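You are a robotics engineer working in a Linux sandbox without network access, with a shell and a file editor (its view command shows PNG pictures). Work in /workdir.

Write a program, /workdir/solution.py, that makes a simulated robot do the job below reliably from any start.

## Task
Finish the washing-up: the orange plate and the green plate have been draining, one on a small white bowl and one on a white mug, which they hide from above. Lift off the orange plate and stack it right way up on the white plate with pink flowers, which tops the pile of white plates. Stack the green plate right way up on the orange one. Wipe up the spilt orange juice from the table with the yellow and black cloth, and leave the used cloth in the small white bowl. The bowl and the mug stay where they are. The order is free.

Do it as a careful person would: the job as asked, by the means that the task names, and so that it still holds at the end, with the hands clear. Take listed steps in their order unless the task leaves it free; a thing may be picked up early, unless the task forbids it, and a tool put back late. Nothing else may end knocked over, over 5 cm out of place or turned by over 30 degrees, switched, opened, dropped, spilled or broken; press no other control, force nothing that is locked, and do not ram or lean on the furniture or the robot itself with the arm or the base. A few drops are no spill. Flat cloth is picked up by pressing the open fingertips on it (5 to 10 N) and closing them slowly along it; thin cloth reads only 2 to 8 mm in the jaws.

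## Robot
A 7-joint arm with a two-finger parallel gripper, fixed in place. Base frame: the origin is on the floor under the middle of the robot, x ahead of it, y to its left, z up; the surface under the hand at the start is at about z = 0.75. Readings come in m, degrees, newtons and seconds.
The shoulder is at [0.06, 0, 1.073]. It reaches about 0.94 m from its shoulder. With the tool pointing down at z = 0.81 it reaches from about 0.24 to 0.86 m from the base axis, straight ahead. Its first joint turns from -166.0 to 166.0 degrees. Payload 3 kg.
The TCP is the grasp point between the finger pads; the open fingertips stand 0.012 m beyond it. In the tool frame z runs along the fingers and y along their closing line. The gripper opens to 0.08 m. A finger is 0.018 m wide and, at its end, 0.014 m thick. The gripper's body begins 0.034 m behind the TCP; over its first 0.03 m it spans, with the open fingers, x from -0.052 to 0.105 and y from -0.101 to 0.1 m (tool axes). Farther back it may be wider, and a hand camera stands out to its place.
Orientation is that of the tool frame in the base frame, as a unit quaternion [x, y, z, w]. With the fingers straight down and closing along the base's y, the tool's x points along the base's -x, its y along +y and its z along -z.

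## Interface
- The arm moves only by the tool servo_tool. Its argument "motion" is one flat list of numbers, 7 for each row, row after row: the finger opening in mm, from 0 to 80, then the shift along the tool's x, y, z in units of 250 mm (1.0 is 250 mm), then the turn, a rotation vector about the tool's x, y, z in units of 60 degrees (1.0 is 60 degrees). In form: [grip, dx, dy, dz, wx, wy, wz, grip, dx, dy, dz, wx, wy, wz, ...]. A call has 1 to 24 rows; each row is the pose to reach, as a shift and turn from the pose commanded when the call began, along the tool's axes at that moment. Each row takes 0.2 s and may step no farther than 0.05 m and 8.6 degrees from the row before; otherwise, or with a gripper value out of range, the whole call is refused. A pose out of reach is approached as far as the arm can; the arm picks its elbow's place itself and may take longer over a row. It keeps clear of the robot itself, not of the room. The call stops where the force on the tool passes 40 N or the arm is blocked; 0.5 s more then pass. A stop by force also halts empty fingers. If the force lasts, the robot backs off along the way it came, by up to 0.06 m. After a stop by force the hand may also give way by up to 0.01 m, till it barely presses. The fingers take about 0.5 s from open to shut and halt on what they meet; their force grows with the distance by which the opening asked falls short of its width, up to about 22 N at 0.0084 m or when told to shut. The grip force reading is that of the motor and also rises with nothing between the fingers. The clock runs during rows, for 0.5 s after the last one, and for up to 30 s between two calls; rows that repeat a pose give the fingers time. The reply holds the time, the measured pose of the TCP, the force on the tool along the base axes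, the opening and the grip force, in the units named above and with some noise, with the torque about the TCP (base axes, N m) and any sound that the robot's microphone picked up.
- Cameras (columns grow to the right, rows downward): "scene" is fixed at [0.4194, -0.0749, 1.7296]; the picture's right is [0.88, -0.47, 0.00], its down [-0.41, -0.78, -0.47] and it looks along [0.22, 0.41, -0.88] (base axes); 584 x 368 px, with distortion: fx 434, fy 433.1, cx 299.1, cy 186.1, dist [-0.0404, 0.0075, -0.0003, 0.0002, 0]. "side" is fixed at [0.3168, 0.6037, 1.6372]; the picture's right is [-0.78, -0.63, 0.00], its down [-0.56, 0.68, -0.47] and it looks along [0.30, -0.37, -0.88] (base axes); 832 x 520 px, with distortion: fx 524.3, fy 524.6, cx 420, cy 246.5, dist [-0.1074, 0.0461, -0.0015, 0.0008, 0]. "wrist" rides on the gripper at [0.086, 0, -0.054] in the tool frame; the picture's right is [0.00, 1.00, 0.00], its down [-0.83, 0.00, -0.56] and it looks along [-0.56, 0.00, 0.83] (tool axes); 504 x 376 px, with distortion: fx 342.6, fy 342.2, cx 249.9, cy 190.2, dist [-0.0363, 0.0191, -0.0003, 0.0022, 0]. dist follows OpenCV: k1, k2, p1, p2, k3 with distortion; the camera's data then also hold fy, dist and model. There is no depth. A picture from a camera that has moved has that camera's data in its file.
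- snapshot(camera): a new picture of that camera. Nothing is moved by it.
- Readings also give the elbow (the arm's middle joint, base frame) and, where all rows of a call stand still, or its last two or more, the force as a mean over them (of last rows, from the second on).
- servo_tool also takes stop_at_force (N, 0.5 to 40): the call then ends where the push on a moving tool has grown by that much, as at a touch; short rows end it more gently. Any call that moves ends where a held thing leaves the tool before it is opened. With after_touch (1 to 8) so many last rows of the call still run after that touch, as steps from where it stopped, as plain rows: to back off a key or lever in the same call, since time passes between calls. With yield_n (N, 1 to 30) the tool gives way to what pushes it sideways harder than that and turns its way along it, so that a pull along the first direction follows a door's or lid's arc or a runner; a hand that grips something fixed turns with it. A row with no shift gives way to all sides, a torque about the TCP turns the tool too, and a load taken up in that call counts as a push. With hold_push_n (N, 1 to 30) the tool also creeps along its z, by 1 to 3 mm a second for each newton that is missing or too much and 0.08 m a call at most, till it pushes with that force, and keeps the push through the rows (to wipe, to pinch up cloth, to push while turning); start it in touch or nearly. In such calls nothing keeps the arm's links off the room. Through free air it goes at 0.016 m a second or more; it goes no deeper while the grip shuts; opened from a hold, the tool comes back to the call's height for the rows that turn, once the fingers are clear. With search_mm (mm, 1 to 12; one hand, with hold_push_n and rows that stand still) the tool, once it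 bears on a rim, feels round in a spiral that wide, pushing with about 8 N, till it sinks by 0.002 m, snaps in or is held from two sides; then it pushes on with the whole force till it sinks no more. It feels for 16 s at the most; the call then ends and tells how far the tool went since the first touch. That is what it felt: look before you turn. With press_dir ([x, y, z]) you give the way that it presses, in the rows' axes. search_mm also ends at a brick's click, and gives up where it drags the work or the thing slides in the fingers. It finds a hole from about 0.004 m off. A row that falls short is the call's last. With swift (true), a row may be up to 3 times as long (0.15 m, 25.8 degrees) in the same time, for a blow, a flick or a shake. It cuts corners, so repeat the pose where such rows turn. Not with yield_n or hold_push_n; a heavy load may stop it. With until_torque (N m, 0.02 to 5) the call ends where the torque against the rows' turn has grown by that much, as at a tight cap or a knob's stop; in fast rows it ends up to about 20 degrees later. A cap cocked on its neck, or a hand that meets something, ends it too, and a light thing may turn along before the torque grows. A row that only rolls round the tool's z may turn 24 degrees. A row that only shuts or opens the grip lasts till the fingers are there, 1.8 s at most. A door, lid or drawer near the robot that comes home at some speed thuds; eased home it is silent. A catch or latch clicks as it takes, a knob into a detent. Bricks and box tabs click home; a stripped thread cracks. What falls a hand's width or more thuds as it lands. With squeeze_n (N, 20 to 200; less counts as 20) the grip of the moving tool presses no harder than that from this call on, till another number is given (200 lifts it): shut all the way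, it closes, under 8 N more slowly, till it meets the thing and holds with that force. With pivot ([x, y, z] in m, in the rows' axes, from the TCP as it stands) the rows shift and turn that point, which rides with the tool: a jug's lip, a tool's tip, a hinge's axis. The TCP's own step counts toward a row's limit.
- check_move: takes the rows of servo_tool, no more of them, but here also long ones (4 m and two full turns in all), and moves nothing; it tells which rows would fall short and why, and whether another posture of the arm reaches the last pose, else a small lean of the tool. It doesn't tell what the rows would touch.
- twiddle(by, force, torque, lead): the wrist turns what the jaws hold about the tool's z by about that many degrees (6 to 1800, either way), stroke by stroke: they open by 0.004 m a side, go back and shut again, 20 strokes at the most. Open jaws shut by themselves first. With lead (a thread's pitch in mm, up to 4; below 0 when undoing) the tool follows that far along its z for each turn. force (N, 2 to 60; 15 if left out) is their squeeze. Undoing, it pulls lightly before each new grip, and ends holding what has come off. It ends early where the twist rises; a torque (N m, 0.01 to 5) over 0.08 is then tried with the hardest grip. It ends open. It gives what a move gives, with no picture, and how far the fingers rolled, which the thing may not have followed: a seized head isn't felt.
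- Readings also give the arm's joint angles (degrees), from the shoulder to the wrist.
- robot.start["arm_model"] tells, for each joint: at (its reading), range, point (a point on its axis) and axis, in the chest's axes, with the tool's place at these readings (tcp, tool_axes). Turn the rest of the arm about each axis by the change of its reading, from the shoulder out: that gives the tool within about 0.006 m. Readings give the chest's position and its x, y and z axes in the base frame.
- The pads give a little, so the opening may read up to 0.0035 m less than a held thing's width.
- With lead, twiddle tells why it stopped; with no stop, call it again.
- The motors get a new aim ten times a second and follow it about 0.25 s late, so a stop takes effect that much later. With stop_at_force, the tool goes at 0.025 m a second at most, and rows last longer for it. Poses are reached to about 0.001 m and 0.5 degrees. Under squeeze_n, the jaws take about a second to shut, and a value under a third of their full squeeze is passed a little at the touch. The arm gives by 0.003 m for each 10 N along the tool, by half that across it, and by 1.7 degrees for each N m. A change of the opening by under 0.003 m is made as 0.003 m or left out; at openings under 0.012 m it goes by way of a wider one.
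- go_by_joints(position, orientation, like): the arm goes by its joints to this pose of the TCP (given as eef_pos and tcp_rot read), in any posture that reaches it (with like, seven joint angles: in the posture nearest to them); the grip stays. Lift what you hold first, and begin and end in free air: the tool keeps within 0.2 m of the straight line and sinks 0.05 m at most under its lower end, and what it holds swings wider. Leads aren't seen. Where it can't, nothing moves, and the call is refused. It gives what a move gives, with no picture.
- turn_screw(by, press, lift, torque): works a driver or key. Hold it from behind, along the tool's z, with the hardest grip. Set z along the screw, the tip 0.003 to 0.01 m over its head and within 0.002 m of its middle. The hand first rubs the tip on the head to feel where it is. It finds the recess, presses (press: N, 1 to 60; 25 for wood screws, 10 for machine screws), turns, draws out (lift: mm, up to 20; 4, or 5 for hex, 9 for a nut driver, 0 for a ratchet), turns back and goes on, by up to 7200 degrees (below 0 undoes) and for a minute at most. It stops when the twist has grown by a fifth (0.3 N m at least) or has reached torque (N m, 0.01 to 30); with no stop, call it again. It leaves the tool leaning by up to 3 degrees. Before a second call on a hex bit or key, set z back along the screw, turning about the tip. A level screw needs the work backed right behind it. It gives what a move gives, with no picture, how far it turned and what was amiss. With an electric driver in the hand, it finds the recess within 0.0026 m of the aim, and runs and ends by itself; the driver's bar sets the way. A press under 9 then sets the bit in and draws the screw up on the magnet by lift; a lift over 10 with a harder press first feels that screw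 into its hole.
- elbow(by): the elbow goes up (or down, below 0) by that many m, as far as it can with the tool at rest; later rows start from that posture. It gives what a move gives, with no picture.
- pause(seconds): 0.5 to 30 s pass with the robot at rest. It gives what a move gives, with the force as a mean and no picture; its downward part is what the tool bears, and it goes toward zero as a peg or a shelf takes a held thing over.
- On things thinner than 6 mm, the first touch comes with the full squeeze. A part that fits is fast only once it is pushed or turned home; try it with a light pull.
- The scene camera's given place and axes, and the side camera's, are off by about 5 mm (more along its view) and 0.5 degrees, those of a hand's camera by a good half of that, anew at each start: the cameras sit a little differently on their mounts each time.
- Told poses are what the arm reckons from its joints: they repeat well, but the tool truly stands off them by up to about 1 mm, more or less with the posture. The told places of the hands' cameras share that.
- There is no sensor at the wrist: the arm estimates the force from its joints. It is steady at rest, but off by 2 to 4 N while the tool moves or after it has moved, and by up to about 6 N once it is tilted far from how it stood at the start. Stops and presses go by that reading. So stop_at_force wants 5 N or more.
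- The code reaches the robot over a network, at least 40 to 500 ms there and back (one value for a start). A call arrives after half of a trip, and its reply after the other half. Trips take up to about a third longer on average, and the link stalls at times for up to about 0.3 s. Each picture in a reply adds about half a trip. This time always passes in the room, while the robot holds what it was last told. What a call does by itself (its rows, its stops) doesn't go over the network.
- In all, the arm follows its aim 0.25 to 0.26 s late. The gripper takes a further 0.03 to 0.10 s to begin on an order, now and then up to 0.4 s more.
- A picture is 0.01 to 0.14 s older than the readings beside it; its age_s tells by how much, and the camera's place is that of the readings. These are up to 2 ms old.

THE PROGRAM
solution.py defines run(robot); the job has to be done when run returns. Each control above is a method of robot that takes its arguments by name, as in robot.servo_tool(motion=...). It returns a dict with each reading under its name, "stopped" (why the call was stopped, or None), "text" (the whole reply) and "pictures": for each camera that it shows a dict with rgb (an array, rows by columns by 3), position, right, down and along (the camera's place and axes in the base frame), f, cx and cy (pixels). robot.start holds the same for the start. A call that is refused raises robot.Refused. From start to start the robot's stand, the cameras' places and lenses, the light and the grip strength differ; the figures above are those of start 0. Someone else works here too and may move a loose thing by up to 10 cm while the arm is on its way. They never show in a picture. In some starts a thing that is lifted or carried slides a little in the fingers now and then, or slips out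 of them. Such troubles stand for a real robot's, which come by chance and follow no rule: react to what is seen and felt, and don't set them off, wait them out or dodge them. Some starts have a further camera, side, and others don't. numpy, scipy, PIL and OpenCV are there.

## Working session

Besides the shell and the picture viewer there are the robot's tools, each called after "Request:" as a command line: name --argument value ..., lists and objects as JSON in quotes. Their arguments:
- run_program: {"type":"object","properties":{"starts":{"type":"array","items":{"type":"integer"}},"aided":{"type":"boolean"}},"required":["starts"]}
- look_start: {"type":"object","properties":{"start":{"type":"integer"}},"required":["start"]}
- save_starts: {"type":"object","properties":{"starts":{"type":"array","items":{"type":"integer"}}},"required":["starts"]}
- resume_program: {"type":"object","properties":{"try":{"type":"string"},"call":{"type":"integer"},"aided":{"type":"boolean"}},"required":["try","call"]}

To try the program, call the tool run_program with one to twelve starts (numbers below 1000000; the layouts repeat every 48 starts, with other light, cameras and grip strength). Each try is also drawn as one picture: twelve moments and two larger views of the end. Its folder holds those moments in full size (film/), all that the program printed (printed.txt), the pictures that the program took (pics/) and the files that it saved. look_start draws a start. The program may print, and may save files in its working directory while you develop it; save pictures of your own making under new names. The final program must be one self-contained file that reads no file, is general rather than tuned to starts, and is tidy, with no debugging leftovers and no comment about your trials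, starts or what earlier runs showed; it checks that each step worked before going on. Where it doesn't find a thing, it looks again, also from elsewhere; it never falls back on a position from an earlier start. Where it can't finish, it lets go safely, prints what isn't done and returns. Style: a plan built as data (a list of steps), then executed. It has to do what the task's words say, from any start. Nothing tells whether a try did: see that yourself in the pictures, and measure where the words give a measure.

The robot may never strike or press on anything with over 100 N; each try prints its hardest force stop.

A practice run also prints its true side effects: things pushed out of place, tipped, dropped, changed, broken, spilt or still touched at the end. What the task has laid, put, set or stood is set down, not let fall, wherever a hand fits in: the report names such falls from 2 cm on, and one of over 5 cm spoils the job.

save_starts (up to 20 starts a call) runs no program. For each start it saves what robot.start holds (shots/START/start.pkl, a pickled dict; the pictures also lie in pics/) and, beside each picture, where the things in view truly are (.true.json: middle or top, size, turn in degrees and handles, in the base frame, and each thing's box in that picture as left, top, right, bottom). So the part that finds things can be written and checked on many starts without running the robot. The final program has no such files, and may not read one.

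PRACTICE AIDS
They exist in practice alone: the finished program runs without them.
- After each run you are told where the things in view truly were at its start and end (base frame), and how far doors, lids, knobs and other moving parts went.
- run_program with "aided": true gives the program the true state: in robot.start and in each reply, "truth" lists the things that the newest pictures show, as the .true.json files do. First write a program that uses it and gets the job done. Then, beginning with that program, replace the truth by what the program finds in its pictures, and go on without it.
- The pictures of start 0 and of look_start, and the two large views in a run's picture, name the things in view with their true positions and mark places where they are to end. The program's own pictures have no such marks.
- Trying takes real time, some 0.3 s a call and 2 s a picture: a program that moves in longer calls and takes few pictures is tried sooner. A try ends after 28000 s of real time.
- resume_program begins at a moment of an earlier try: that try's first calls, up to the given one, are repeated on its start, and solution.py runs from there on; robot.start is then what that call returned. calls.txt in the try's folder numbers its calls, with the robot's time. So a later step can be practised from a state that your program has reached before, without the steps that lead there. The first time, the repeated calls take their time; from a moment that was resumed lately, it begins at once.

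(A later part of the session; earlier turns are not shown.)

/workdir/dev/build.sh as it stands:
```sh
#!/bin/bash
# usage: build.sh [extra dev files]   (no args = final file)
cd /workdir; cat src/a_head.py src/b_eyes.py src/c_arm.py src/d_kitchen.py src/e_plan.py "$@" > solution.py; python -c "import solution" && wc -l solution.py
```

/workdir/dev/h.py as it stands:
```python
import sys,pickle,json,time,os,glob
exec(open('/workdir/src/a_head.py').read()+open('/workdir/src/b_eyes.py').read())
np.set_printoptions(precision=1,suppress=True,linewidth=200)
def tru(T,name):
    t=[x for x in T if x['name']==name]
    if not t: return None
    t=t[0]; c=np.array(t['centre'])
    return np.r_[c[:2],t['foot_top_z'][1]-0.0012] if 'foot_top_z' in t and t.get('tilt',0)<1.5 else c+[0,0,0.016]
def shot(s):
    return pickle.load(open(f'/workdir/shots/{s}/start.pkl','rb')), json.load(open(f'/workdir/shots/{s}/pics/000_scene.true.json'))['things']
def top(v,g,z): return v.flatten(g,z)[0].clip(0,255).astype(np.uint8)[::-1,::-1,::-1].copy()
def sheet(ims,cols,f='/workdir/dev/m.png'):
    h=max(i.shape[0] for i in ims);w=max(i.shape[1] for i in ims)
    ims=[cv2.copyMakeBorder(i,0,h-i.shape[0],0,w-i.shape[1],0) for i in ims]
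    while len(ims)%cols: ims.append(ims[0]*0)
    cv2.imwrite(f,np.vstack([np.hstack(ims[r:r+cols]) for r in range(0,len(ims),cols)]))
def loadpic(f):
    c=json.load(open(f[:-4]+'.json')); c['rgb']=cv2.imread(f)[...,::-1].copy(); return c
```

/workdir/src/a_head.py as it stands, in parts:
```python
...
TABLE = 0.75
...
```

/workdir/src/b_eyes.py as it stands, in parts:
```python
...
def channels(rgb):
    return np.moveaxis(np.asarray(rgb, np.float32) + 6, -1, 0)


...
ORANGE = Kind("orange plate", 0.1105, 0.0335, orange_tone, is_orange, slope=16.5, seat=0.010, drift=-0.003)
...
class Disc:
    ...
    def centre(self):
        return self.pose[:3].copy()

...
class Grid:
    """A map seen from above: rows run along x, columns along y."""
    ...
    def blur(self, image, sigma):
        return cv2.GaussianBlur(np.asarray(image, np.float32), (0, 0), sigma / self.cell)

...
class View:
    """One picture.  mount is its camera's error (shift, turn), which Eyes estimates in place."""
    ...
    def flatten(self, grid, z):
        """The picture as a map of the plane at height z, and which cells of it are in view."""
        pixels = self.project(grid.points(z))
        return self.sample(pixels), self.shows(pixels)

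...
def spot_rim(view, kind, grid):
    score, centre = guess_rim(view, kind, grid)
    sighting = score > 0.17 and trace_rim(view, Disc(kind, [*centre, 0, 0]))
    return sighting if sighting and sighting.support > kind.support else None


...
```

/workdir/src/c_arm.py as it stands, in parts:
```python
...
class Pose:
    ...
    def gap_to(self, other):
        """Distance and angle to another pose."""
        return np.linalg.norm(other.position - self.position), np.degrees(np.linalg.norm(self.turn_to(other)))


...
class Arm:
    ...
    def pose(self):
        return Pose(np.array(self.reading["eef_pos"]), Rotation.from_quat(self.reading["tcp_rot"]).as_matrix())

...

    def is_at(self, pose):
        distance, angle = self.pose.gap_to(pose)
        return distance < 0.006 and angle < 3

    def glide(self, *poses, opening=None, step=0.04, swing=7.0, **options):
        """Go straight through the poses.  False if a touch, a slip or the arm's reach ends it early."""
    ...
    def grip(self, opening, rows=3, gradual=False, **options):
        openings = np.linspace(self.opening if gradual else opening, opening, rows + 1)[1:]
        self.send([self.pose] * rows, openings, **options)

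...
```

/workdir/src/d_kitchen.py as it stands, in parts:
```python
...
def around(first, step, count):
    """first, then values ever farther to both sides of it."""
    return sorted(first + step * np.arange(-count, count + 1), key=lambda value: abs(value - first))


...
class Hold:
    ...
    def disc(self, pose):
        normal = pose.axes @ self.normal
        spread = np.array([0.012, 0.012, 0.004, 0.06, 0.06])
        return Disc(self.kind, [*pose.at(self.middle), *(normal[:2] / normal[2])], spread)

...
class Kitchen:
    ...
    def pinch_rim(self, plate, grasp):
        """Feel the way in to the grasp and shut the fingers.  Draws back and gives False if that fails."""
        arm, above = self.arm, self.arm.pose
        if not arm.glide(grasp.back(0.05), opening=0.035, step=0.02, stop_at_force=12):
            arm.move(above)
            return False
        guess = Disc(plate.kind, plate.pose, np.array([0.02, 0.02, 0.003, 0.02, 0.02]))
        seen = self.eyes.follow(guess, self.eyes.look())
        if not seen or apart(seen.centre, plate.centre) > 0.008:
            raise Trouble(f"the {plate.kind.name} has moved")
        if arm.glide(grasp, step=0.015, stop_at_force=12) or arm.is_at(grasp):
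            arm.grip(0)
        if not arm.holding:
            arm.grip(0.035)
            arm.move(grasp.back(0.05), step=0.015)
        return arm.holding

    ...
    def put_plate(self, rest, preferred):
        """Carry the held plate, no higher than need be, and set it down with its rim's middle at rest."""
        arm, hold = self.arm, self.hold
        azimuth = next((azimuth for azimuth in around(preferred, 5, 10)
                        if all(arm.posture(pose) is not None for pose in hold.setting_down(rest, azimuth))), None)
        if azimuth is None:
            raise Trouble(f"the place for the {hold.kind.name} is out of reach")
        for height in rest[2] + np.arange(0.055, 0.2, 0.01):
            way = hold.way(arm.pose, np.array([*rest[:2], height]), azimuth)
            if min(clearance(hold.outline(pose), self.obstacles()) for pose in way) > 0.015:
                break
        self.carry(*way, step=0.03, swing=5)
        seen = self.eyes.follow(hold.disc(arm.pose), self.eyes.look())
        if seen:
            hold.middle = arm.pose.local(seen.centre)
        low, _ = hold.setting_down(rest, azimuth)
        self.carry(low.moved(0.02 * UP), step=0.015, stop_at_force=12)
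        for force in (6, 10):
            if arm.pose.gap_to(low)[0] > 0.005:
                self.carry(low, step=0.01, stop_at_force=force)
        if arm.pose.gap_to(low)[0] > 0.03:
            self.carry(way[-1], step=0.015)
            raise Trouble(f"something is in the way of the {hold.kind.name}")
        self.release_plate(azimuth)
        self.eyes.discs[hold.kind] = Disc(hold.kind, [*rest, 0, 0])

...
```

View /workdir/dev/m.png

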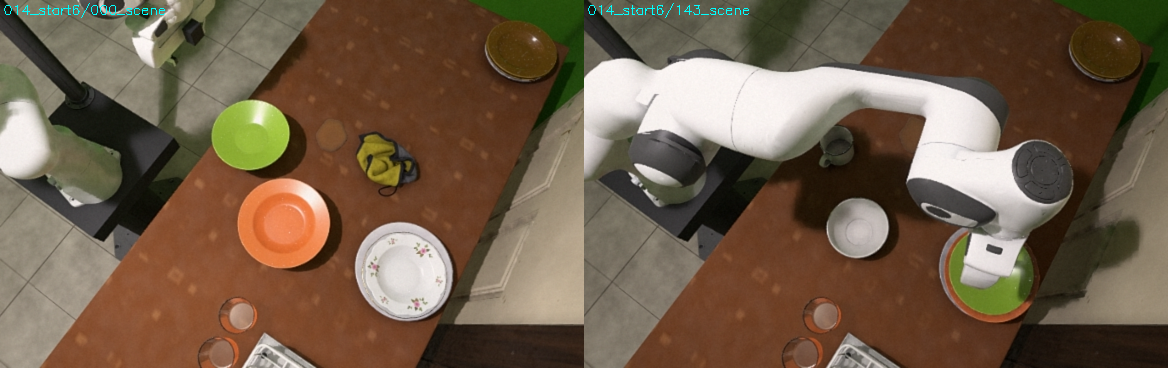

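```bash
cd /workdir; python - <<'E'
p='src/c_arm.py'; s=open(p).read()
s=s.replace('''    def is_at(self, pose):
        distance, angle = self.pose.gap_to(pose)
        return distance < 0.006 and angle < 3
''','''    def is_at(self, pose, within=0.015):
        distance, angle = self.pose.gap_to(pose)
        return distance < within and angle < 5
''')
open(p,'w').write(s)
p='src/d_kitchen.py'; s=open(p).read()
s=s.replace('''        if arm.glide(grasp, step=0.015, stop_at_force=12) or arm.is_at(grasp):
            arm.grip(0)
''','''        arm.glide(grasp, step=0.015, stop_at_force=12)
        if arm.is_at(grasp, 0.008):
            arm.grip(0)
''')
s=s.replace("            if arm.pose.gap_to(low)[0] > 0.005:","            if not arm.is_at(low, 0.005):")
s=s.replace("        if arm.pose.gap_to(low)[0] > 0.03:","        if not arm.is_at(low, 0.03):")
open(p,'w').write(s)
E
dev/build.sh dev/trace.py
```

```text
1216 solution.py
```

Request:
run_program --starts '[31,32,33,34,35,36,37,38,39,40,41,42]'

```text
start 31: the program ran to its end; ended at 194 s after 134 calls; force stops 0; side effects: none; picture: runs/015_start31/film.png
truly, at the start (base frame, m): plastic plate middle [0.58, 0.16, 0.819], turned -90.0 degrees; flowered plate middle [0.886, 0.211, 0.802], turned -90.0 degrees; ribbed plate middle [0.39, 0.3, 0.847], turned -90.0 degrees; microfibre cloth middle [0.715, 0.463, 0.768], its own corners [[0.607, 0.496, 0.755], [0.715, 0.46, 0.753], [0.763, 0.423, 0.753], [0.717, 0.46, 0.791]], 31% lying open; cereal bowl middle [0.58, 0.16, 0.784], turned -90.0 degrees; tumbler middle [0.61, -0.075, 0.796], turned -90.0 degrees; tumbler middle [0.622, -0.168, 0.796], turned -90.0 degrees; spoon middle [0.548, -0.39, 0.759], turned 93.0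 degrees
truly, at the end (base frame, m): plastic plate middle [0.885, 0.215, 0.814], turned -44.0 degrees; flowered plate middle [0.886, 0.212, 0.802], turned -90.0 degrees; ribbed plate middle [0.887, 0.216, 0.821], turned -67.0 degrees; microfibre cloth middle [0.582, 0.165, 0.791], its own corners [[0.556, 0.135, 0.764], [0.584, 0.176, 0.803], [0.609, 0.112, 0.785], [0.593, 0.171, 0.76]], 17% lying open; cereal bowl middle [0.58, 0.16, 0.784], turned -90.0 degrees; enamel mug middle [0.39, 0.285, 0.79], turned -90.0 degrees; tumbler middle [0.61, -0.075, 0.796], turned -90.0 degrees; tumbler middle [0.622, -0.168, 0.796], turned -90.0 degrees
truly, parts that move: room door turns from 0 (shut) to 85 (open) degrees: 0 at the start, 0 to 0 on the way, 0 at the end
The washing-up is finished.

start 32: the program ran to its end; ended at 207 s after 144 calls; force stops 0; side effects: none; picture: runs/015_start32/film.png
truly, at the start (base frame, m): plastic plate middle [0.58, 0.16, 0.819], turned -90.0 degrees; flowered plate middle [0.886, 0.212, 0.802], turned -90.0 degrees; ribbed plate middle [0.39, 0.3, 0.847], turned -90.0 degrees; microfibre cloth middle [0.715, 0.464, 0.768], its own corners [[0.606, 0.496, 0.755], [0.715, 0.46, 0.753], [0.763, 0.423, 0.753], [0.717, 0.46, 0.791]], 31% lying open; cereal bowl middle [0.58, 0.16, 0.784], turned -90.0 degrees; enamel mug middle [0.39, 0.285, 0.79], turned -90.0 degrees
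truly, at the end (base frame, m): plastic plate middle [0.885, 0.215, 0.814], turned -44.0 degrees; flowered plate middle [0.885, 0.213, 0.802], turned -90.0 degrees; ribbed plate middle [0.888, 0.215, 0.82], turned -67.0 degrees; microfibre cloth middle [0.589, 0.165, 0.792], its own corners [[0.545, 0.135, 0.77], [0.595, 0.172, 0.794], [0.595, 0.13, 0.767], [0.567, 0.153, 0.76]], 17% lying open; cereal bowl middle [0.58, 0.16, 0.784], turned -90.0 degrees; hanging loop middle [0.581, 0.119, 0.772]; enamel mug middle [0.39, 0.285, 0.79], turned -90.0 degrees; tumbler middle [0.61, -0.075, 0.796], turned -90.0 degrees; tumbler middle [0.622, -0.168, 0.796], turned -90.0 degrees
truly, parts that move: room door turns from 0 (shut) to 85 (open) degrees: 0 at the start, 0 to 0 on the way, 0 at the end
Not yet (wipe up the juice with the cloth): it doesn't look done.
The washing-up is finished.

start 33: the program ran to its end; ended at 210 s after 134 calls; force stops 0; side effects: none; picture: runs/015_start33/film.png
truly, at the start (base frame, m): plastic plate middle [0.58, 0.16, 0.819], turned -90.0 degrees; flowered plate middle [0.886, 0.212, 0.802], turned -90.0 degrees; ribbed plate middle [0.39, 0.3, 0.847], turned -90.0 degrees; microfibre cloth middle [0.715, 0.464, 0.768], its own corners [[0.606, 0.496, 0.755], [0.715, 0.46, 0.753], [0.763, 0.423, 0.753], [0.717, 0.46, 0.791]], 31% lying open; enamel mug middle [0.39, 0.285, 0.79], turned -90.0 degrees; tumbler middle [0.61, -0.075, 0.796], turned -90.0 degrees; hanging loop middle [0.754, 0.396, 0.753]
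truly, at the end (base frame, m): plastic plate middle [0.884, 0.215, 0.814], turned -46.0 degrees; flowered plate middle [0.885, 0.213, 0.802], turned -89.0 degrees; ribbed plate middle [0.885, 0.218, 0.82], turned -66.0 degrees; microfibre cloth middle [0.583, 0.164, 0.791], its own corners [[0.559, 0.116, 0.776], [0.586, 0.177, 0.811], [0.617, 0.108, 0.803], [0.577, 0.142, 0.761]], 18% lying open; cereal bowl middle [0.581, 0.16, 0.784], turned -91.0 degrees; hanging loop middle [0.614, 0.103, 0.819]; enamel mug middle [0.39, 0.285, 0.79], turned -90.0 degrees; tumbler middle [0.61, -0.075, 0.796], turned -90.0 degrees; tumbler middle [0.622, -0.168, 0.796], turned -90.0 degrees
truly, parts that move: room door turns from 0 (shut) to 85 (open) degrees: 0 at the start, 0 to 0 on the way, 0 at the end
The washing-up is finished.

start 34: the program ran to its end; ended at 170 s after 138 calls; force stops 0; side effects: none; picture: runs/015_start34/film.png
truly, at the start (base frame, m): plastic plate middle [0.58, 0.16, 0.819], turned -90.0 degrees; flowered plate middle [0.886, 0.211, 0.802], turned -90.0 degrees; ribbed plate middle [0.39, 0.3, 0.847], turned -90.0 degrees; microfibre cloth middle [0.715, 0.463, 0.768], its own corners [[0.607, 0.496, 0.755], [0.715, 0.46, 0.753], [0.763, 0.423, 0.753], [0.717, 0.46, 0.791]], 31% lying open; cereal bowl middle [0.58, 0.16, 0.784], turned -90.0 degrees; enamel mug middle [0.39, 0.285, 0.79], turned -90.0 degrees
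truly, at the end (base frame, m): plastic plate middle [0.885, 0.215, 0.814], turned -46.0 degrees; flowered plate middle [0.886, 0.212, 0.802], turned -90.0 degrees; ribbed plate middle [0.89, 0.215, 0.821], turned -67.0 degrees; microfibre cloth middle [0.578, 0.168, 0.793], its own corners [[0.576, 0.129, 0.761], [0.579, 0.179, 0.809], [0.612, 0.132, 0.771], [0.598, 0.18, 0.761]], 16% lying open; cereal bowl middle [0.58, 0.16, 0.784], turned -90.0 degrees; enamel mug middle [0.39, 0.285, 0.79], turned -90.0 degrees; tumbler middle [0.61, -0.075, 0.796], turned -90.0 degrees; tumbler middle [0.622, -0.168, 0.796], turned -90.0 degrees
truly, parts that move: room door turns from 0 (shut) to 85 (open) degrees: 0 at the start, 0 to 0 on the way, 0 at the end
The washing-up is finished.

start 35: the program ran to its end; ended at 218 s after 134 calls; force stops 0; side effects: none; picture: runs/015_start35/film.png
truly, at the start (base frame, m): plastic plate middle [0.58, 0.16, 0.819], turned -90.0 degrees; flowered plate middle [0.886, 0.212, 0.802], turned -90.0 degrees; ribbed plate middle [0.39, 0.3, 0.847], turned -90.0 degrees; microfibre cloth middle [0.715, 0.464, 0.768], its own corners [[0.606, 0.496, 0.755], [0.715, 0.46, 0.753], [0.763, 0.423, 0.753], [0.717, 0.46, 0.791]], 31% lying open; tumbler middle [0.61, -0.075, 0.796], turned -90.0 degrees; tumbler middle [0.622, -0.168, 0.796], turned -90.0 degrees; spoon middle [0.548, -0.39, 0.759], turned 93.0 degrees; spoon middle [0.592, -0.39, 0.759], turned 88.0 degrees; fork middle [0.636, -0.39, 0.761], turned 92.0 degrees; dish rack middle [0.845, -0.295, 0.815], turned -90.0 degrees
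truly, at the end (base frame, m): plastic plate middle [0.886, 0.216, 0.814], turned -44.0 degrees; ribbed plate middle [0.887, 0.218, 0.82], turned -66.0 degrees; microfibre cloth middle [0.578, 0.168, 0.794], its own corners [[0.57, 0.131, 0.762], [0.578, 0.172, 0.813], [0.617, 0.125, 0.778], [0.558, 0.191, 0.767]], 16% lying open; cereal bowl middle [0.58, 0.16, 0.784], turned -90.0 degrees; enamel mug middle [0.39, 0.285, 0.79], turned -90.0 degrees; tumbler middle [0.61, -0.075, 0.796], turned -90.0 degrees; tumbler middle [0.622, -0.168, 0.796], turned -90.0 degrees
truly, parts that move: room door turns from 0 (shut) to 85 (open) degrees: 0 at the start, 0 to 0 on the way, 0 at the end
The washing-up is finished.

start 36: the program ran to its end; ended at 225 s after 138 calls; force stops 0; side effects: none; picture: runs/015_start36/film.png
truly, at the start (base frame, m): plastic plate middle [0.58, 0.16, 0.819], turned -90.0 degrees; flowered plate middle [0.886, 0.211, 0.802], turned -90.0 degrees; ribbed plate middle [0.39, 0.3, 0.847], turned -90.0 degrees; microfibre cloth middle [0.715, 0.463, 0.768], its own corners [[0.607, 0.496, 0.755], [0.715, 0.46, 0.753], [0.763, 0.423, 0.753], [0.717, 0.46, 0.791]], 31% lying open; cereal bowl middle [0.58, 0.16, 0.784], turned -90.0 degrees; enamel mug middle [0.39, 0.285, 0.79], turned -90.0 degrees; hanging loop middle [0.754, 0.395, 0.753]; tumbler middle [0.61, -0.075, 0.796], turned -90.0 degrees
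truly, at the end (base frame, m): plastic plate middle [0.885, 0.215, 0.814], turned -45.0 degrees; flowered plate middle [0.885, 0.213, 0.802], turned -90.0 degrees; ribbed plate middle [0.889, 0.217, 0.821], turned -67.0 degrees; microfibre cloth middle [0.567, 0.16, 0.792], its own corners [[0.541, 0.134, 0.773], [0.565, 0.182, 0.791], [0.603, 0.113, 0.792], [0.536, 0.181, 0.773]], 15% lying open; cereal bowl middle [0.576, 0.159, 0.784], turned -90.0 degrees; hanging loop middle [0.58, 0.112, 0.784]; enamel mug middle [0.39, 0.285, 0.79], turned -90.0 degrees; tumbler middle [0.61, -0.075, 0.796], turned -90.0 degrees; tumbler middle [0.622, -0.168, 0.796], turned -90.0 degrees
truly, parts that move: room door turns from 0 (shut) to 85 (open) degrees: 0 at the start, 0 to 0 on the way, 0 at the end
The washing-up is finished.

start 37: the program ran to its end; ended at 198 s after 134 calls; force stops 0; side effects: none; picture: runs/015_start37/film.png
truly, at the start (base frame, m): plastic plate middle [0.58, 0.16, 0.819], turned -90.0 degrees; flowered plate middle [0.886, 0.211, 0.802], turned -90.0 degrees; ribbed plate middle [0.39, 0.3, 0.847], turned -90.0 degrees; microfibre cloth middle [0.715, 0.463, 0.768], its own corners [[0.607, 0.496, 0.755], [0.715, 0.46, 0.753], [0.763, 0.423, 0.753], [0.717, 0.46, 0.791]], 31% lying open; enamel mug middle [0.39, 0.285, 0.79], turned -90.0 degrees
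truly, at the end (base frame, m): plastic plate middle [0.884, 0.216, 0.814], turned -44.0 degrees; flowered plate middle [0.885, 0.214, 0.802], turned -89.0 degrees; ribbed plate middle [0.886, 0.217, 0.82], turned -66.0 degrees; microfibre cloth middle [0.581, 0.165, 0.793], its own corners [[0.579, 0.129, 0.768], [0.585, 0.171, 0.813], [0.604, 0.114, 0.78], [0.608, 0.176, 0.761]], 16% lying open; cereal bowl middle [0.58, 0.16, 0.784], turned -90.0 degrees; enamel mug middle [0.39, 0.285, 0.79], turned -90.0 degrees; tumbler middle [0.61, -0.075, 0.796], turned -90.0 degrees; tumbler middle [0.622, -0.168, 0.796], turned -90.0 degrees
truly, parts that move: room door turns from 0 (shut) to 85 (open) degrees: 0 at the start, 0 to 0 on the way, 0 at the end
The washing-up is finished.

start 38: the program ran to its end; ended at 225 s after 138 calls; force stops 0; side effects: none; picture: runs/015_start38/film.png
truly, at the start (base frame, m): plastic plate middle [0.58, 0.16, 0.819], turned -90.0 degrees; flowered plate middle [0.886, 0.212, 0.802], turned -90.0 degrees; ribbed plate middle [0.39, 0.3, 0.847], turned -90.0 degrees; microfibre cloth middle [0.715, 0.464, 0.768], its own corners [[0.606, 0.496, 0.755], [0.715, 0.46, 0.753], [0.763, 0.423, 0.753], [0.717, 0.46, 0.791]], 31% lying open; tumbler middle [0.622, -0.168, 0.796], turned -90.0 degrees; tumbler middle [0.61, -0.075, 0.796], turned -90.0 degrees; spoon middle [0.548, -0.39, 0.759], turned 93.0 degrees; spoon middle [0.592, -0.39, 0.759], turned 88.0 degrees; fork middle [0.636, -0.39, 0.761], turned 92.0 degrees
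truly, at the end (base frame, m): plastic plate middle [0.887, 0.215, 0.814], turned -47.0 degrees; ribbed plate middle [0.889, 0.215, 0.82], turned -67.0 degrees; microfibre cloth middle [0.573, 0.167, 0.792], its own corners [[0.556, 0.12, 0.774], [0.579, 0.177, 0.805], [0.608, 0.119, 0.778], [0.597, 0.186, 0.761]], 16% lying open; cereal bowl middle [0.58, 0.16, 0.784], turned -90.0 degrees; enamel mug middle [0.39, 0.285, 0.79], turned -90.0 degrees; tumbler middle [0.61, -0.075, 0.796], turned -90.0 degrees; tumbler middle [0.622, -0.168, 0.796], turned -90.0 degrees
truly, parts that move: room door turns from 0 (shut) to 85 (open) degrees: 0 at the start, 0 to 0 on the way, 0 at the end
The washing-up is finished.

start 39: the program ran to its end; ended at 165 s after 134 calls; force stops 0; side effects: none; picture: runs/015_start39/film.png
truly, at the start (base frame, m): plastic plate middle [0.58, 0.16, 0.819], turned -90.0 degrees; flowered plate middle [0.886, 0.212, 0.802], turned -90.0 degrees; ribbed plate middle [0.39, 0.3, 0.847], turned -90.0 degrees; microfibre cloth middle [0.715, 0.464, 0.768], its own corners [[0.606, 0.496, 0.755], [0.715, 0.46, 0.753], [0.763, 0.423, 0.753], [0.717, 0.46, 0.791]], 31% lying open; cereal bowl middle [0.58, 0.16, 0.784], turned -90.0 degrees; enamel mug middle [0.39, 0.285, 0.79], turned -90.0 degrees; tumbler middle [0.61, -0.075, 0.796], turned -90.0 degrees; tumbler middle [0.622, -0.168, 0.796], turned -90.0 degrees
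truly, at the end (base frame, m): plastic plate middle [0.884, 0.216, 0.814], turned -44.0 degrees; flowered plate middle [0.885, 0.213, 0.802], turned -90.0 degrees; ribbed plate middle [0.884, 0.217, 0.82], turned -67.0 degrees; microfibre cloth middle [0.578, 0.165, 0.791], its own corners [[0.572, 0.129, 0.767], [0.577, 0.177, 0.801], [0.619, 0.115, 0.79], [0.607, 0.19, 0.769]], 16% lying open; cereal bowl middle [0.58, 0.16, 0.784], turned -90.0 degrees; hanging loop middle [0.605, 0.129, 0.771]; enamel mug middle [0.39, 0.285, 0.79], turned -90.0 degrees; tumbler middle [0.61, -0.075, 0.796], turned -90.0 degrees; tumbler middle [0.622, -0.168, 0.796], turned -90.0 degrees
truly, parts that move: room door turns from 0 (shut) to 85 (open) degrees: 0 at the start, 0 to 0 on the way, 0 at the end
The washing-up is finished.

start 40: the program ran to its end; ended at 240 s after 134 calls; force stops 0; side effects: none; picture: runs/015_start40/film.png
truly, at the start (base frame, m): plastic plate middle [0.58, 0.16, 0.819], turned -90.0 degrees; flowered plate middle [0.886, 0.211, 0.802], turned -90.0 degrees; ribbed plate middle [0.39, 0.3, 0.847], turned -90.0 degrees; microfibre cloth middle [0.715, 0.463, 0.768], its own corners [[0.607, 0.496, 0.755], [0.715, 0.46, 0.753], [0.763, 0.423, 0.753], [0.717, 0.46, 0.791]], 31% lying open; enamel mug middle [0.39, 0.285, 0.79], turned -90.0 degrees
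truly, at the end (base frame, m): plastic plate middle [0.875, 0.226, 0.815], turned -44.0 degrees; flowered plate middle [0.878, 0.221, 0.802], turned -89.0 degrees; ribbed plate middle [0.878, 0.227, 0.821], turned -65.0 degrees; microfibre cloth middle [0.575, 0.164, 0.793], its own corners [[0.565, 0.123, 0.768], [0.577, 0.172, 0.808], [0.642, 0.152, 0.8], [0.573, 0.146, 0.76]], 17% lying open; cereal bowl middle [0.58, 0.16, 0.784], turned -90.0 degrees; enamel mug middle [0.39, 0.285, 0.79], turned -90.0 degrees; tumbler middle [0.61, -0.075, 0.796], turned -90.0 degrees; tumbler middle [0.622, -0.168, 0.796], turned -90.0 degrees
truly, parts that move: room door turns from 0 (shut) to 85 (open) degrees: 0 at the start, 0 to 0 on the way, 0 at the end
The washing-up is finished.

start 41: the program ran to its end; ended at 199 s after 134 calls; force stops 0; side effects: none; picture: runs/015_start41/film.png
truly, at the start (base frame, m): plastic plate middle [0.58, 0.16, 0.819], turned -90.0 degrees; flowered plate middle [0.886, 0.211, 0.802], turned -90.0 degrees; ribbed plate middle [0.39, 0.3, 0.847], turned -90.0 degrees; microfibre cloth middle [0.715, 0.463, 0.768], its own corners [[0.607, 0.496, 0.755], [0.715, 0.46, 0.753], [0.763, 0.423, 0.753], [0.717, 0.46, 0.791]], 31% lying open; enamel mug middle [0.39, 0.285, 0.79], turned -90.0 degrees; tumbler middle [0.61, -0.075, 0.796], turned -90.0 degrees; hanging loop middle [0.754, 0.395, 0.753]; tumbler middle [0.622, -0.168, 0.796], turned -90.0 degrees; large soup plate middle [0.88, 0.22, 0.787], turned -90.0 degrees; lettered plate middle [0.885, 0.211, 0.794], turned -90.0 degrees; large soup plate middle [0.884, 0.224, 0.777], turned 40.0 degrees; large soup plate middle [0.884, 0.223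, 0.769], turned -80.0 degrees
truly, at the end (base frame, m): plastic plate middle [0.885, 0.216, 0.814], turned -45.0 degrees; flowered plate middle [0.885, 0.213, 0.802], turned -89.0 degrees; ribbed plate middle [0.887, 0.219, 0.821], turned -67.0 degrees; microfibre cloth middle [0.584, 0.165, 0.792], its own corners [[0.593, 0.109, 0.78], [0.58, 0.173, 0.801], [0.636, 0.175, 0.787], [0.557, 0.206, 0.779]], 17% lying open; cereal bowl middle [0.58, 0.16, 0.784], turned -90.0 degrees; hanging loop middle [0.628, 0.15, 0.78]; enamel mug middle [0.39, 0.285, 0.79], turned -90.0 degrees; tumbler middle [0.61, -0.075, 0.796], turned -90.0 degrees; tumbler middle [0.622, -0.168, 0.796], turned -90.0 degrees
truly, parts that move: room door turns from 0 (shut) to 85 (open) degrees: 0 at the start, 0 to 0 on the way, 0 at the end
The washing-up is finished.

start 42: the program ran to its end; ended at 217 s after 144 calls; force stops 0; side effects: none; picture: runs/015_start42/film.png
truly, at the start (base frame, m): plastic plate middle [0.58, 0.16, 0.819], turned -90.0 degrees; flowered plate middle [0.886, 0.211, 0.802], turned -90.0 degrees; ribbed plate middle [0.39, 0.3, 0.847], turned -90.0 degrees; microfibre cloth middle [0.715, 0.463, 0.768], its own corners [[0.607, 0.496, 0.755], [0.715, 0.46, 0.753], [0.763, 0.423, 0.753], [0.717, 0.46, 0.791]], 31% lying open; cereal bowl middle [0.58, 0.16, 0.784], turned -90.0 degrees; enamel mug middle [0.39, 0.285, 0.79], turned -90.0 degrees
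truly, at the end (base frame, m): plastic plate middle [0.884, 0.216, 0.814], turned -44.0 degrees; flowered plate middle [0.885, 0.213, 0.802], turned -89.0 degrees; ribbed plate middle [0.885, 0.217, 0.82], turned -68.0 degrees; microfibre cloth middle [0.585, 0.161, 0.792], its own corners [[0.568, 0.128, 0.764], [0.593, 0.165, 0.809], [0.592, 0.088, 0.828], [0.609, 0.152, 0.762]], 17% lying open; cereal bowl middle [0.58, 0.16, 0.784], turned -90.0 degrees; hanging loop middle [0.596, 0.072, 0.811]; enamel mug middle [0.39, 0.285, 0.79], turned -90.0 degrees; tumbler middle [0.61, -0.075, 0.796], turned -90.0 degrees; tumbler middle [0.622, -0.168, 0.796], turned -90.0 degrees
truly, parts that move: room door turns from 0 (shut) to 85 (open) degrees: 0 at the start, 0 to 0 on the way, 0 at the end
Not yet (wipe up the juice with the cloth): it doesn't look done.
The washing-up is finished.
```

```bash
cd /workdir; cat dev/wiped.py; for s in 31 32 33 34 35 36 37 38 39 40 41 42; do echo -n "$s: "; grep -E 'spot_remains|spot_overhang' runs/015_start$s/log.txt | sed 's/ *spot_//' | tr -d "'" | tr '\n' ';' | cut -c1-330; echo; done; python dev/wiped.py runs/015_start3[1-6]
```

```text
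exec(open('/workdir/dev/h.py').read())
import re
ims=[]
for run in sys.argv[1:]:
    log=open(f'runs/{run}/log.txt').read()
    m=re.findall(r'locate spilt juice.*P\[([-\d. ]+)\]',log); c=np.array([float(x) for x in m[0].split()])
    b=np.array([float(x) for x in re.findall(r'find white bowl.*bowl\[([-\d. ]+)\]',log)[-1].split()])
    fs=sorted(glob.glob(f'runs/{run}/pics/*.png')); cam=lambda f:f.split('_')[-1][:-4]
    pick=lambda n,k:[f for f in fs if cam(f)==n][k]
    has_side=any(cam(f)=='side' for f in fs)
    row=[(pick('scene',0),c,TABLE),(pick('scene',-1),c,TABLE),(pick('side' if has_side else 'scene',-1),c,TABLE),(pick('wrist',-3),c,TABLE),(pick('wrist',-1),b,0.81)]
    for f,p,z in row:
        im=top(View(cam(f),loadpic(f),np.zeros(6)),Grid.around(p,0.12,0.0015),z); im=(255*(im/255.)**0.7).astype(np.uint8)
        cv2.putText(im,run.split('start')[1]+' '+f.split('/')[-1][:-4],(2,12),0,0.4,(255,255,0),1); ims.append(im[:160,:160])
sheet(ims,10 if len(ims)>5 else 5)
31: remains scene [0.948, None];remains wrist [0.733, None];remains side [1.000, None];overhang wrist [91.080, 0.000];

32: remains scene [1.000, None];remains wrist [0.894, None];remains side [0.914, P[0.575 0.472] r0.024 a10];remains scene [0.000, None];remains wrist [0.687, None];remains side [1.000, None];overhang wrist [62.280, 0.000];

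33: remains scene [0.916, None];remains wrist [0.676, None];remains side [1.000, None];overhang wrist [94.410, 0.000];

34: remains scene [0.303, None];remains wrist [0.910, None];remains side [1.000, None];overhang wrist [85.500, 0.000];

35: remains scene [0.916, None];remains wrist [0.888, None];remains side [1.000, None];overhang wrist [76.950, 0.000];

36: remains scene [0.903, None];remains wrist [0.814, None];remains side [1.000, None];overhang wrist [57.240, 0.000];

37: remains scene [0.473, None];remains wrist [0.733, None];remains side [1.000, None];overhang wrist [84.420, 0.000];

38: remains scene [0.261, None];remains wrist [0.885, None];remains side [1.000, None];overhang wrist [70.470, 0.000];

39: remains scene [0.000, None];remains wrist [0.637, None];remains side [1.000, None];overhang wrist [70.650, 0.000];

40: remains scene [1.000, None];remains wrist [0.852, None];remains side [1.000, None];overhang wrist [71.640, 0.000];

41: remains scene [0.997, None];remains wrist [0.488, None];remains side [1.000, None];overhang wrist [82.440, 0.000];

42: remains scene [0.829, None];remains wrist [0.834, None];remains side [0.806, P[0.525 0.5  ] r0.039 a17];remains scene [0.821, None];remains wrist [0.685, None];remains side [1.000, None];overhang wrist [73.260, 0.000];
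Traceback (most recent call last):
  File "/workdir/dev/wiped.py", line 5, in <module>
    log=open(f'runs/{run}/log.txt').read()
        ~~~~^^^^^^^^^^^^^^^^^^^^^^^
FileNotFoundError: [Errno 2] No such file or directory: 'runs/runs/015_start31/log.txt'
```

View /workdir/dev/m.png

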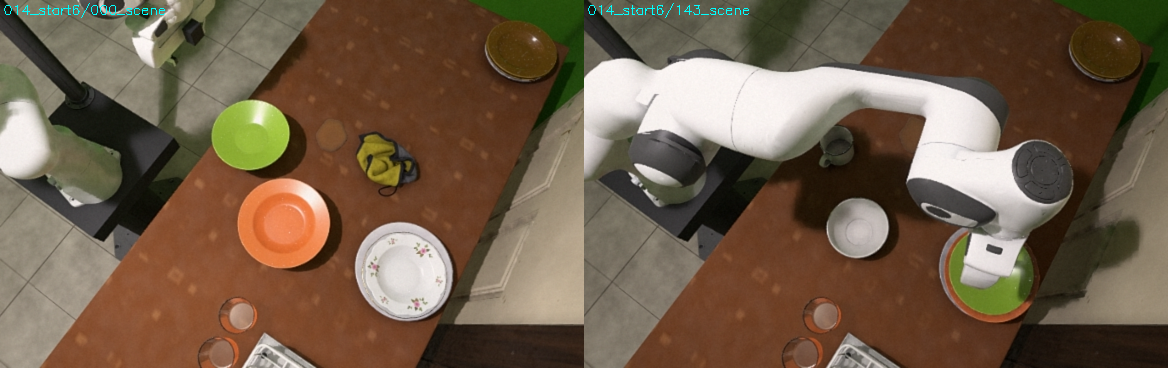

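```bash
cd /workdir; cat > dev/wiped.py <<'E'
exec(open('/workdir/dev/h.py').read())
ims=[]
for run in sys.argv[1:]:
    fs=sorted(glob.glob(f'{run}/pics/*.png'),key=lambda f:int(f.split('/')[-1].split('_')[0])); cam=lambda f:f.split('_')[-1][:-4]
    pick=lambda n,k:[f for f in fs if cam(f)==n][k]
    V=lambda f:View(cam(f),loadpic(f),np.zeros(6))
    has_side=any(cam(f)=='side' for f in fs[3:])
    y0=None
    for f in fs[:12]:
        s=cam(f)!='wrist' and spot_rim(V(f),ORANGE,Grid.around([.58,.16],0.25,0.003))
        if s: y0=min((.11,.16,.21),key=lambda y:abs(y-s.disc.centre[1])); break
    c=np.array([.55,y0+.295]); b=np.array([.58,y0])
    o='side' if has_side else 'scene'
    row=[(pick(o,1),c,TABLE),(pick('scene',-1),c,TABLE),(pick(o,-1),c,TABLE),(pick('wrist',-3),c,TABLE),(pick('wrist',-1),b,0.81)]
    for f,p,z in row:
        im=top(V(f),Grid.around(p,0.12,0.0015),z); im=(255*(im/255.)**0.7).astype(np.uint8)
        cv2.putText(im,run.split('start')[1]+' '+f.split('/')[-1][:-4],(2,12),0,0.4,(255,255,0),1); ims.append(im[:160,:160])
sheet(ims,10 if len(ims)>5 else 5)
E
python dev/wiped.py runs/015_start*
```

```text
(no output)
```

View /workdir/dev/m.png

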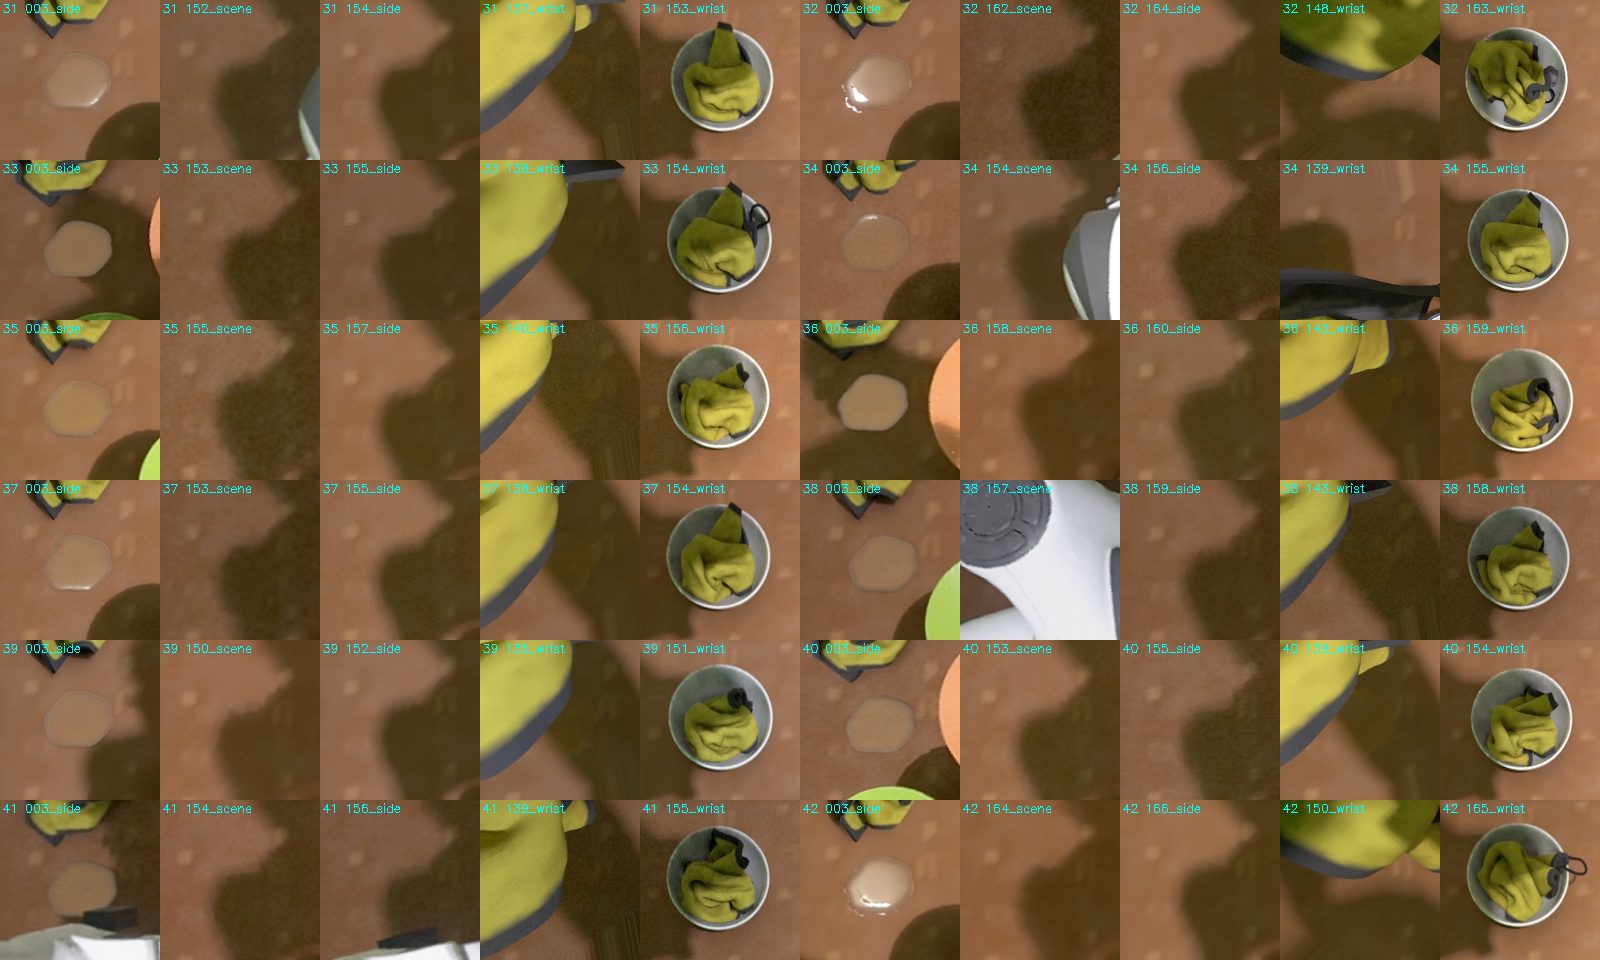

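```bash
cd /workdir; cat > dev/t9.py <<'E'
exec(open('/workdir/dev/h.py').read())
ims=[]
for run in sys.argv[1:]:
    fs=sorted(glob.glob(f'{run}/pics/*.png')); cam=lambda f:f.split('_')[-1][:-4]
    pick=lambda n,k:[f for f in fs if cam(f)==n][k]
    V=lambda f:View(cam(f),loadpic(f),np.zeros(6))
    c=np.array([.55,.455])
    for f in [pick('side',1),pick('wrist',-3),pick('side',-3),pick('side',-2),pick('wrist',-2),pick('side',-1),pick('scene',-1),pick('wrist',-1)]:
        g=Grid.around(c,0.1,0.001); rgb,sh=V(f).flatten(g,TABLE); r,gg,b=np.log(channels(g.blur(rgb,0.002)))
        y=(gg-b); br=(r-gg>0.15)&sh
        lo=np.median(y[br]) if br.any() else 0
        im=np.clip((y-lo)*400+128,0,255).astype(np.uint8)[::-1,::-1]*sh[::-1,::-1]; im=cv2.cvtColor(im,cv2.COLOR_GRAY2BGR)
        a=top(V(f),g,TABLE); a=(255*(a/255.)**0.5).astype(np.uint8)
        cv2.putText(a,run.split('start')[1]+' '+f.split('/')[-1][:-4],(2,12),0,0.4,(255,255,0),1)
        ims.append(np.vstack([a[:200,:200],im[:200,:200]]))
sheet(ims,8)
E
python dev/t9.py runs/015_start37 runs/015_start31
```

```text
(no output)
```

View /workdir/dev/m.png

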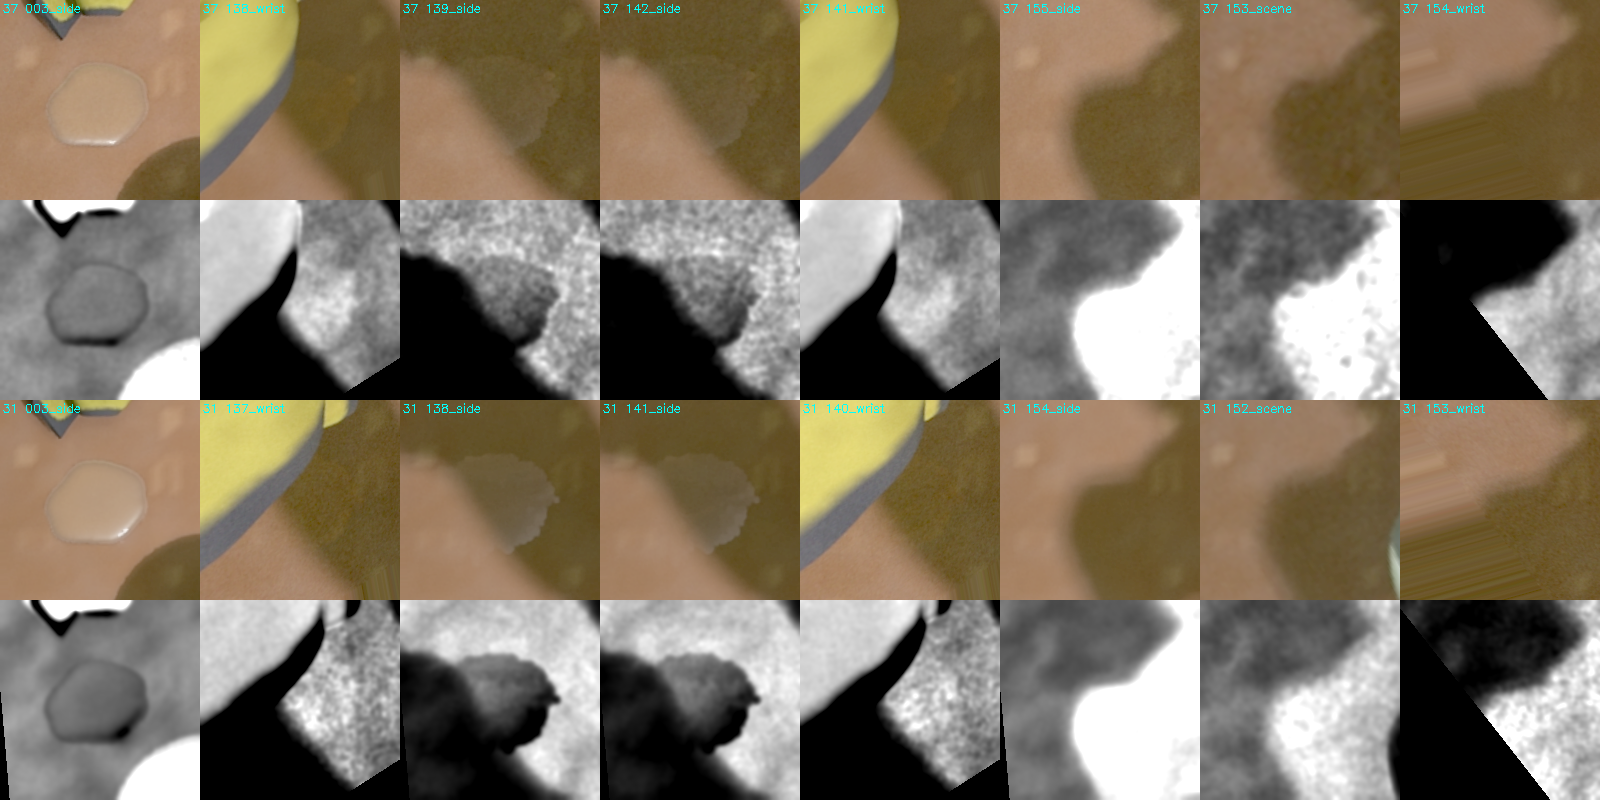

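```bash
cd /workdir; grep -vE 'swing|spot_' runs/015_start40/log.txt | cut -c1-165 | sed -n '4,34p'; for s in 31 32 33 34 35 36 37 38 39 40 41 42; do echo -n "$s "; grep -m1 'Kitchen put_plate' runs/015_start$s/log.txt | cut -c18-45 | tr '\n' ' ';  grep -m1 'Eyes follow orange.*t7' runs/015_start$s/log.txt | cut -c60-105; done; ls shots/*/pics/000_side.png | wc -l
```

```text
Kitchen survey -> None  2.6s
Eyes find flowered plate [3] -> flowered plate[0.885 0.207 0.814] t0.5 misfit 6 0.4s
Kitchen locate flowered plate  flowered plate[0.885 0.207 0.814] t0.5 -> flowered plate[0.885 0.207 0.814] t0.5  0.4s
Eyes find orange plate [3] -> orange plate[0.579 0.156 0.831] t0.3 misfit 8 0.3s
Kitchen locate orange plate  orange plate[0.579 0.156 0.831] t0.3 -> orange plate[0.579 0.156 0.831] t0.3  0.4s
Kitchen grasp_azimuth orange plate[0.579 0.156 0.831] t0.3 -> -86.898  0.0s
Eyes find orange plate [3] -> orange plate[0.578 0.156 0.832] t0.2 misfit 10 0.4s
  send True short 0.001 0.3 t30.5 p[0.5713, 0.2968, 0.8537] F[1.9, 1.0, -0.3] gap0.0355 q[43, 48, 0, 85, -41, 94, -124] {'stop_at_force': 12} 
Eyes follow orange plate[0.578 0.156 0.832] t0.2 [3] -> orange plate[0.578 0.156 0.833] t0.2 misfit 10 0.1s
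  send True short 0.000 0.3 t35.5 p[0.5733, 0.2548, 0.8275] F[-0.8, 0.3, -3.1] gap0.0355 q[42, 47, -2, 92, -42, 87, -122] {'stop_at_force': 12} 
  send True short 0.003 0.9 t37.5 p[0.5739, 0.253, 0.8296] F[0.6, -3.1, 1.7] gap0.0068 q[42, 47, -2, 92, -42, 88, -123]  
Kitchen pinch_rim orange plate[0.578 0.156 0.832] t0.2 [0.573 0.255 0.828] -> True  0.1s
  send True short 0.002 1.1 t39.7 p[0.5721, 0.2556, 0.8898] F[1.5, -0.9, -4.5] gap0.0027 q[46, 46, -4, 88, -46, 101, -126]  
Kitchen take_plate orange plate[0.578 0.156 0.832] t0.2 -> None  0.7s
Eyes find flowered plate [3] -> flowered plate[0.885 0.208 0.815] t0.7 misfit 11 0.4s
  send True short 0.000 0.2 t46.6 p[0.8114, 0.2734, 0.8898] F[2.1, 3.4, -4.9] gap0.0027 q[35, 56, -7, 72, -75, 58, -150]  
Eyes follow orange plate[0.885 0.208 0.88 ] t7.5 [3] -> orange plate[0.88  0.209 0.882] t7.8 misfit 11 0.1s
  send True short 0.001 0.3 t51.0 p[0.8201, 0.2684, 0.8635] F[1.4, 2.4, -3.1] gap0.0027 q[34, 60, -8, 68, -75, 58, -149] {'stop_at_force': 12} 
  send True short 0.000 0.5 t52.7 p[0.8199, 0.2688, 0.8431] F[1.3, 2.3, -1.4] gap0.0027 q[34, 63, -8, 67, -75, 58, -148] {'stop_at_force': 6} 
  send True short 0.000 0.1 t53.9 p[0.8211, 0.2672, 0.848] F[0.8, 2.9, -2.7] gap0.0139 q[34, 62, -8, 67, -75, 58, -148]  
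  send True short 0.000 0.1 t55.0 p[0.8236, 0.2658, 0.8533] F[0.4, 3.7, -2.5] gap0.0258 q[34, 62, -8, 67, -75, 58, -149]  
  send True short 0.001 0.1 t56.8 p[0.8252, 0.2644, 0.8601] F[1.5, 2.7, -3.6] gap0.0399 q[34, 61, -8, 67, -75, 58, -150]  
  send True short 0.001 0.5 t59.5 p[0.8275, 0.2616, 0.8457] F[0.1, -0.3, -1.7] gap0.0399 q[11, 66, 21, 52, -36, 61, -193]  
  send True short 0.000 0.2 t61.9 p[0.8125, 0.2753, 0.8454] F[0.1, 0.0, -2.5] gap0.0399 q[11, 63, 21, 58, -36, 59, -190]  
  send True short 0.001 0.4 t64.1 p[0.8056, 0.2815, 0.9849] F[1.2, 1.4, -1.8] gap0.0399 q[11, 53, 23, 56, -33, 71, -194]  
Kitchen release_plate -41.794 -> None  0.0s
Kitchen put_plate [0.885 0.208 0.825] -41.794 -> None  0.2s
Kitchen stack orange plate flowered plate -> None  2.2s
Eyes find orange plate [3] -> orange plate[0.881 0.214 0.829] t5.0 misfit 21 0.9s
Kitchen locate orange plate  orange plate[0.881 0.214 0.829] t5.0 -> orange plate[0.881 0.214 0.829] t5.0  1.0s
Kitchen is_stacked orange plate flowered plate -> True  1.0s
31  [0.887 0.211 0.828] -41.642 nge plate[0.884 0.21  0.886] t7.5 misfit 14 0.
32  [0.886 0.213 0.827] -41.499 nge plate[0.885 0.216 0.884] t7.8 misfit 18 0.
33  [0.885 0.212 0.83 ] -41.541 nge plate[0.884 0.212 0.887] t7.5 misfit 21 0.
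34  [0.886 0.213 0.829] -41.489 nge plate[0.887 0.213 0.886] t7.7 misfit 15 0.
35  [0.888 0.21  0.829] -41.696 nge plate[0.887 0.211 0.885] t7.5 misfit 13 0.
36  [0.886 0.209 0.828] -41.725 nge plate[0.884 0.21  0.885] t7.3 misfit 22 0.
37  [0.886 0.212 0.83 ] -41.544 nge plate[0.886 0.213 0.887] t7.8 misfit 18 0.
38  [0.885 0.211 0.828] -41.622 nge plate[0.884 0.211 0.885] t7.4 misfit 12 0.
39  [0.886 0.211 0.831] -41.633 nge plate[0.886 0.208 0.888] t7.3 misfit 21 0.
40  [0.885 0.208 0.825] -41.794 nge plate[0.88  0.209 0.882] t7.8 misfit 11 0.
41  [0.886 0.213 0.828] -41.458 nge plate[0.886 0.213 0.885] t7.5 misfit 18 0.
42  [0.887 0.213 0.83 ] -41.516 nge plate[0.887 0.213 0.886] t7.6 misfit 20 0.
36
```

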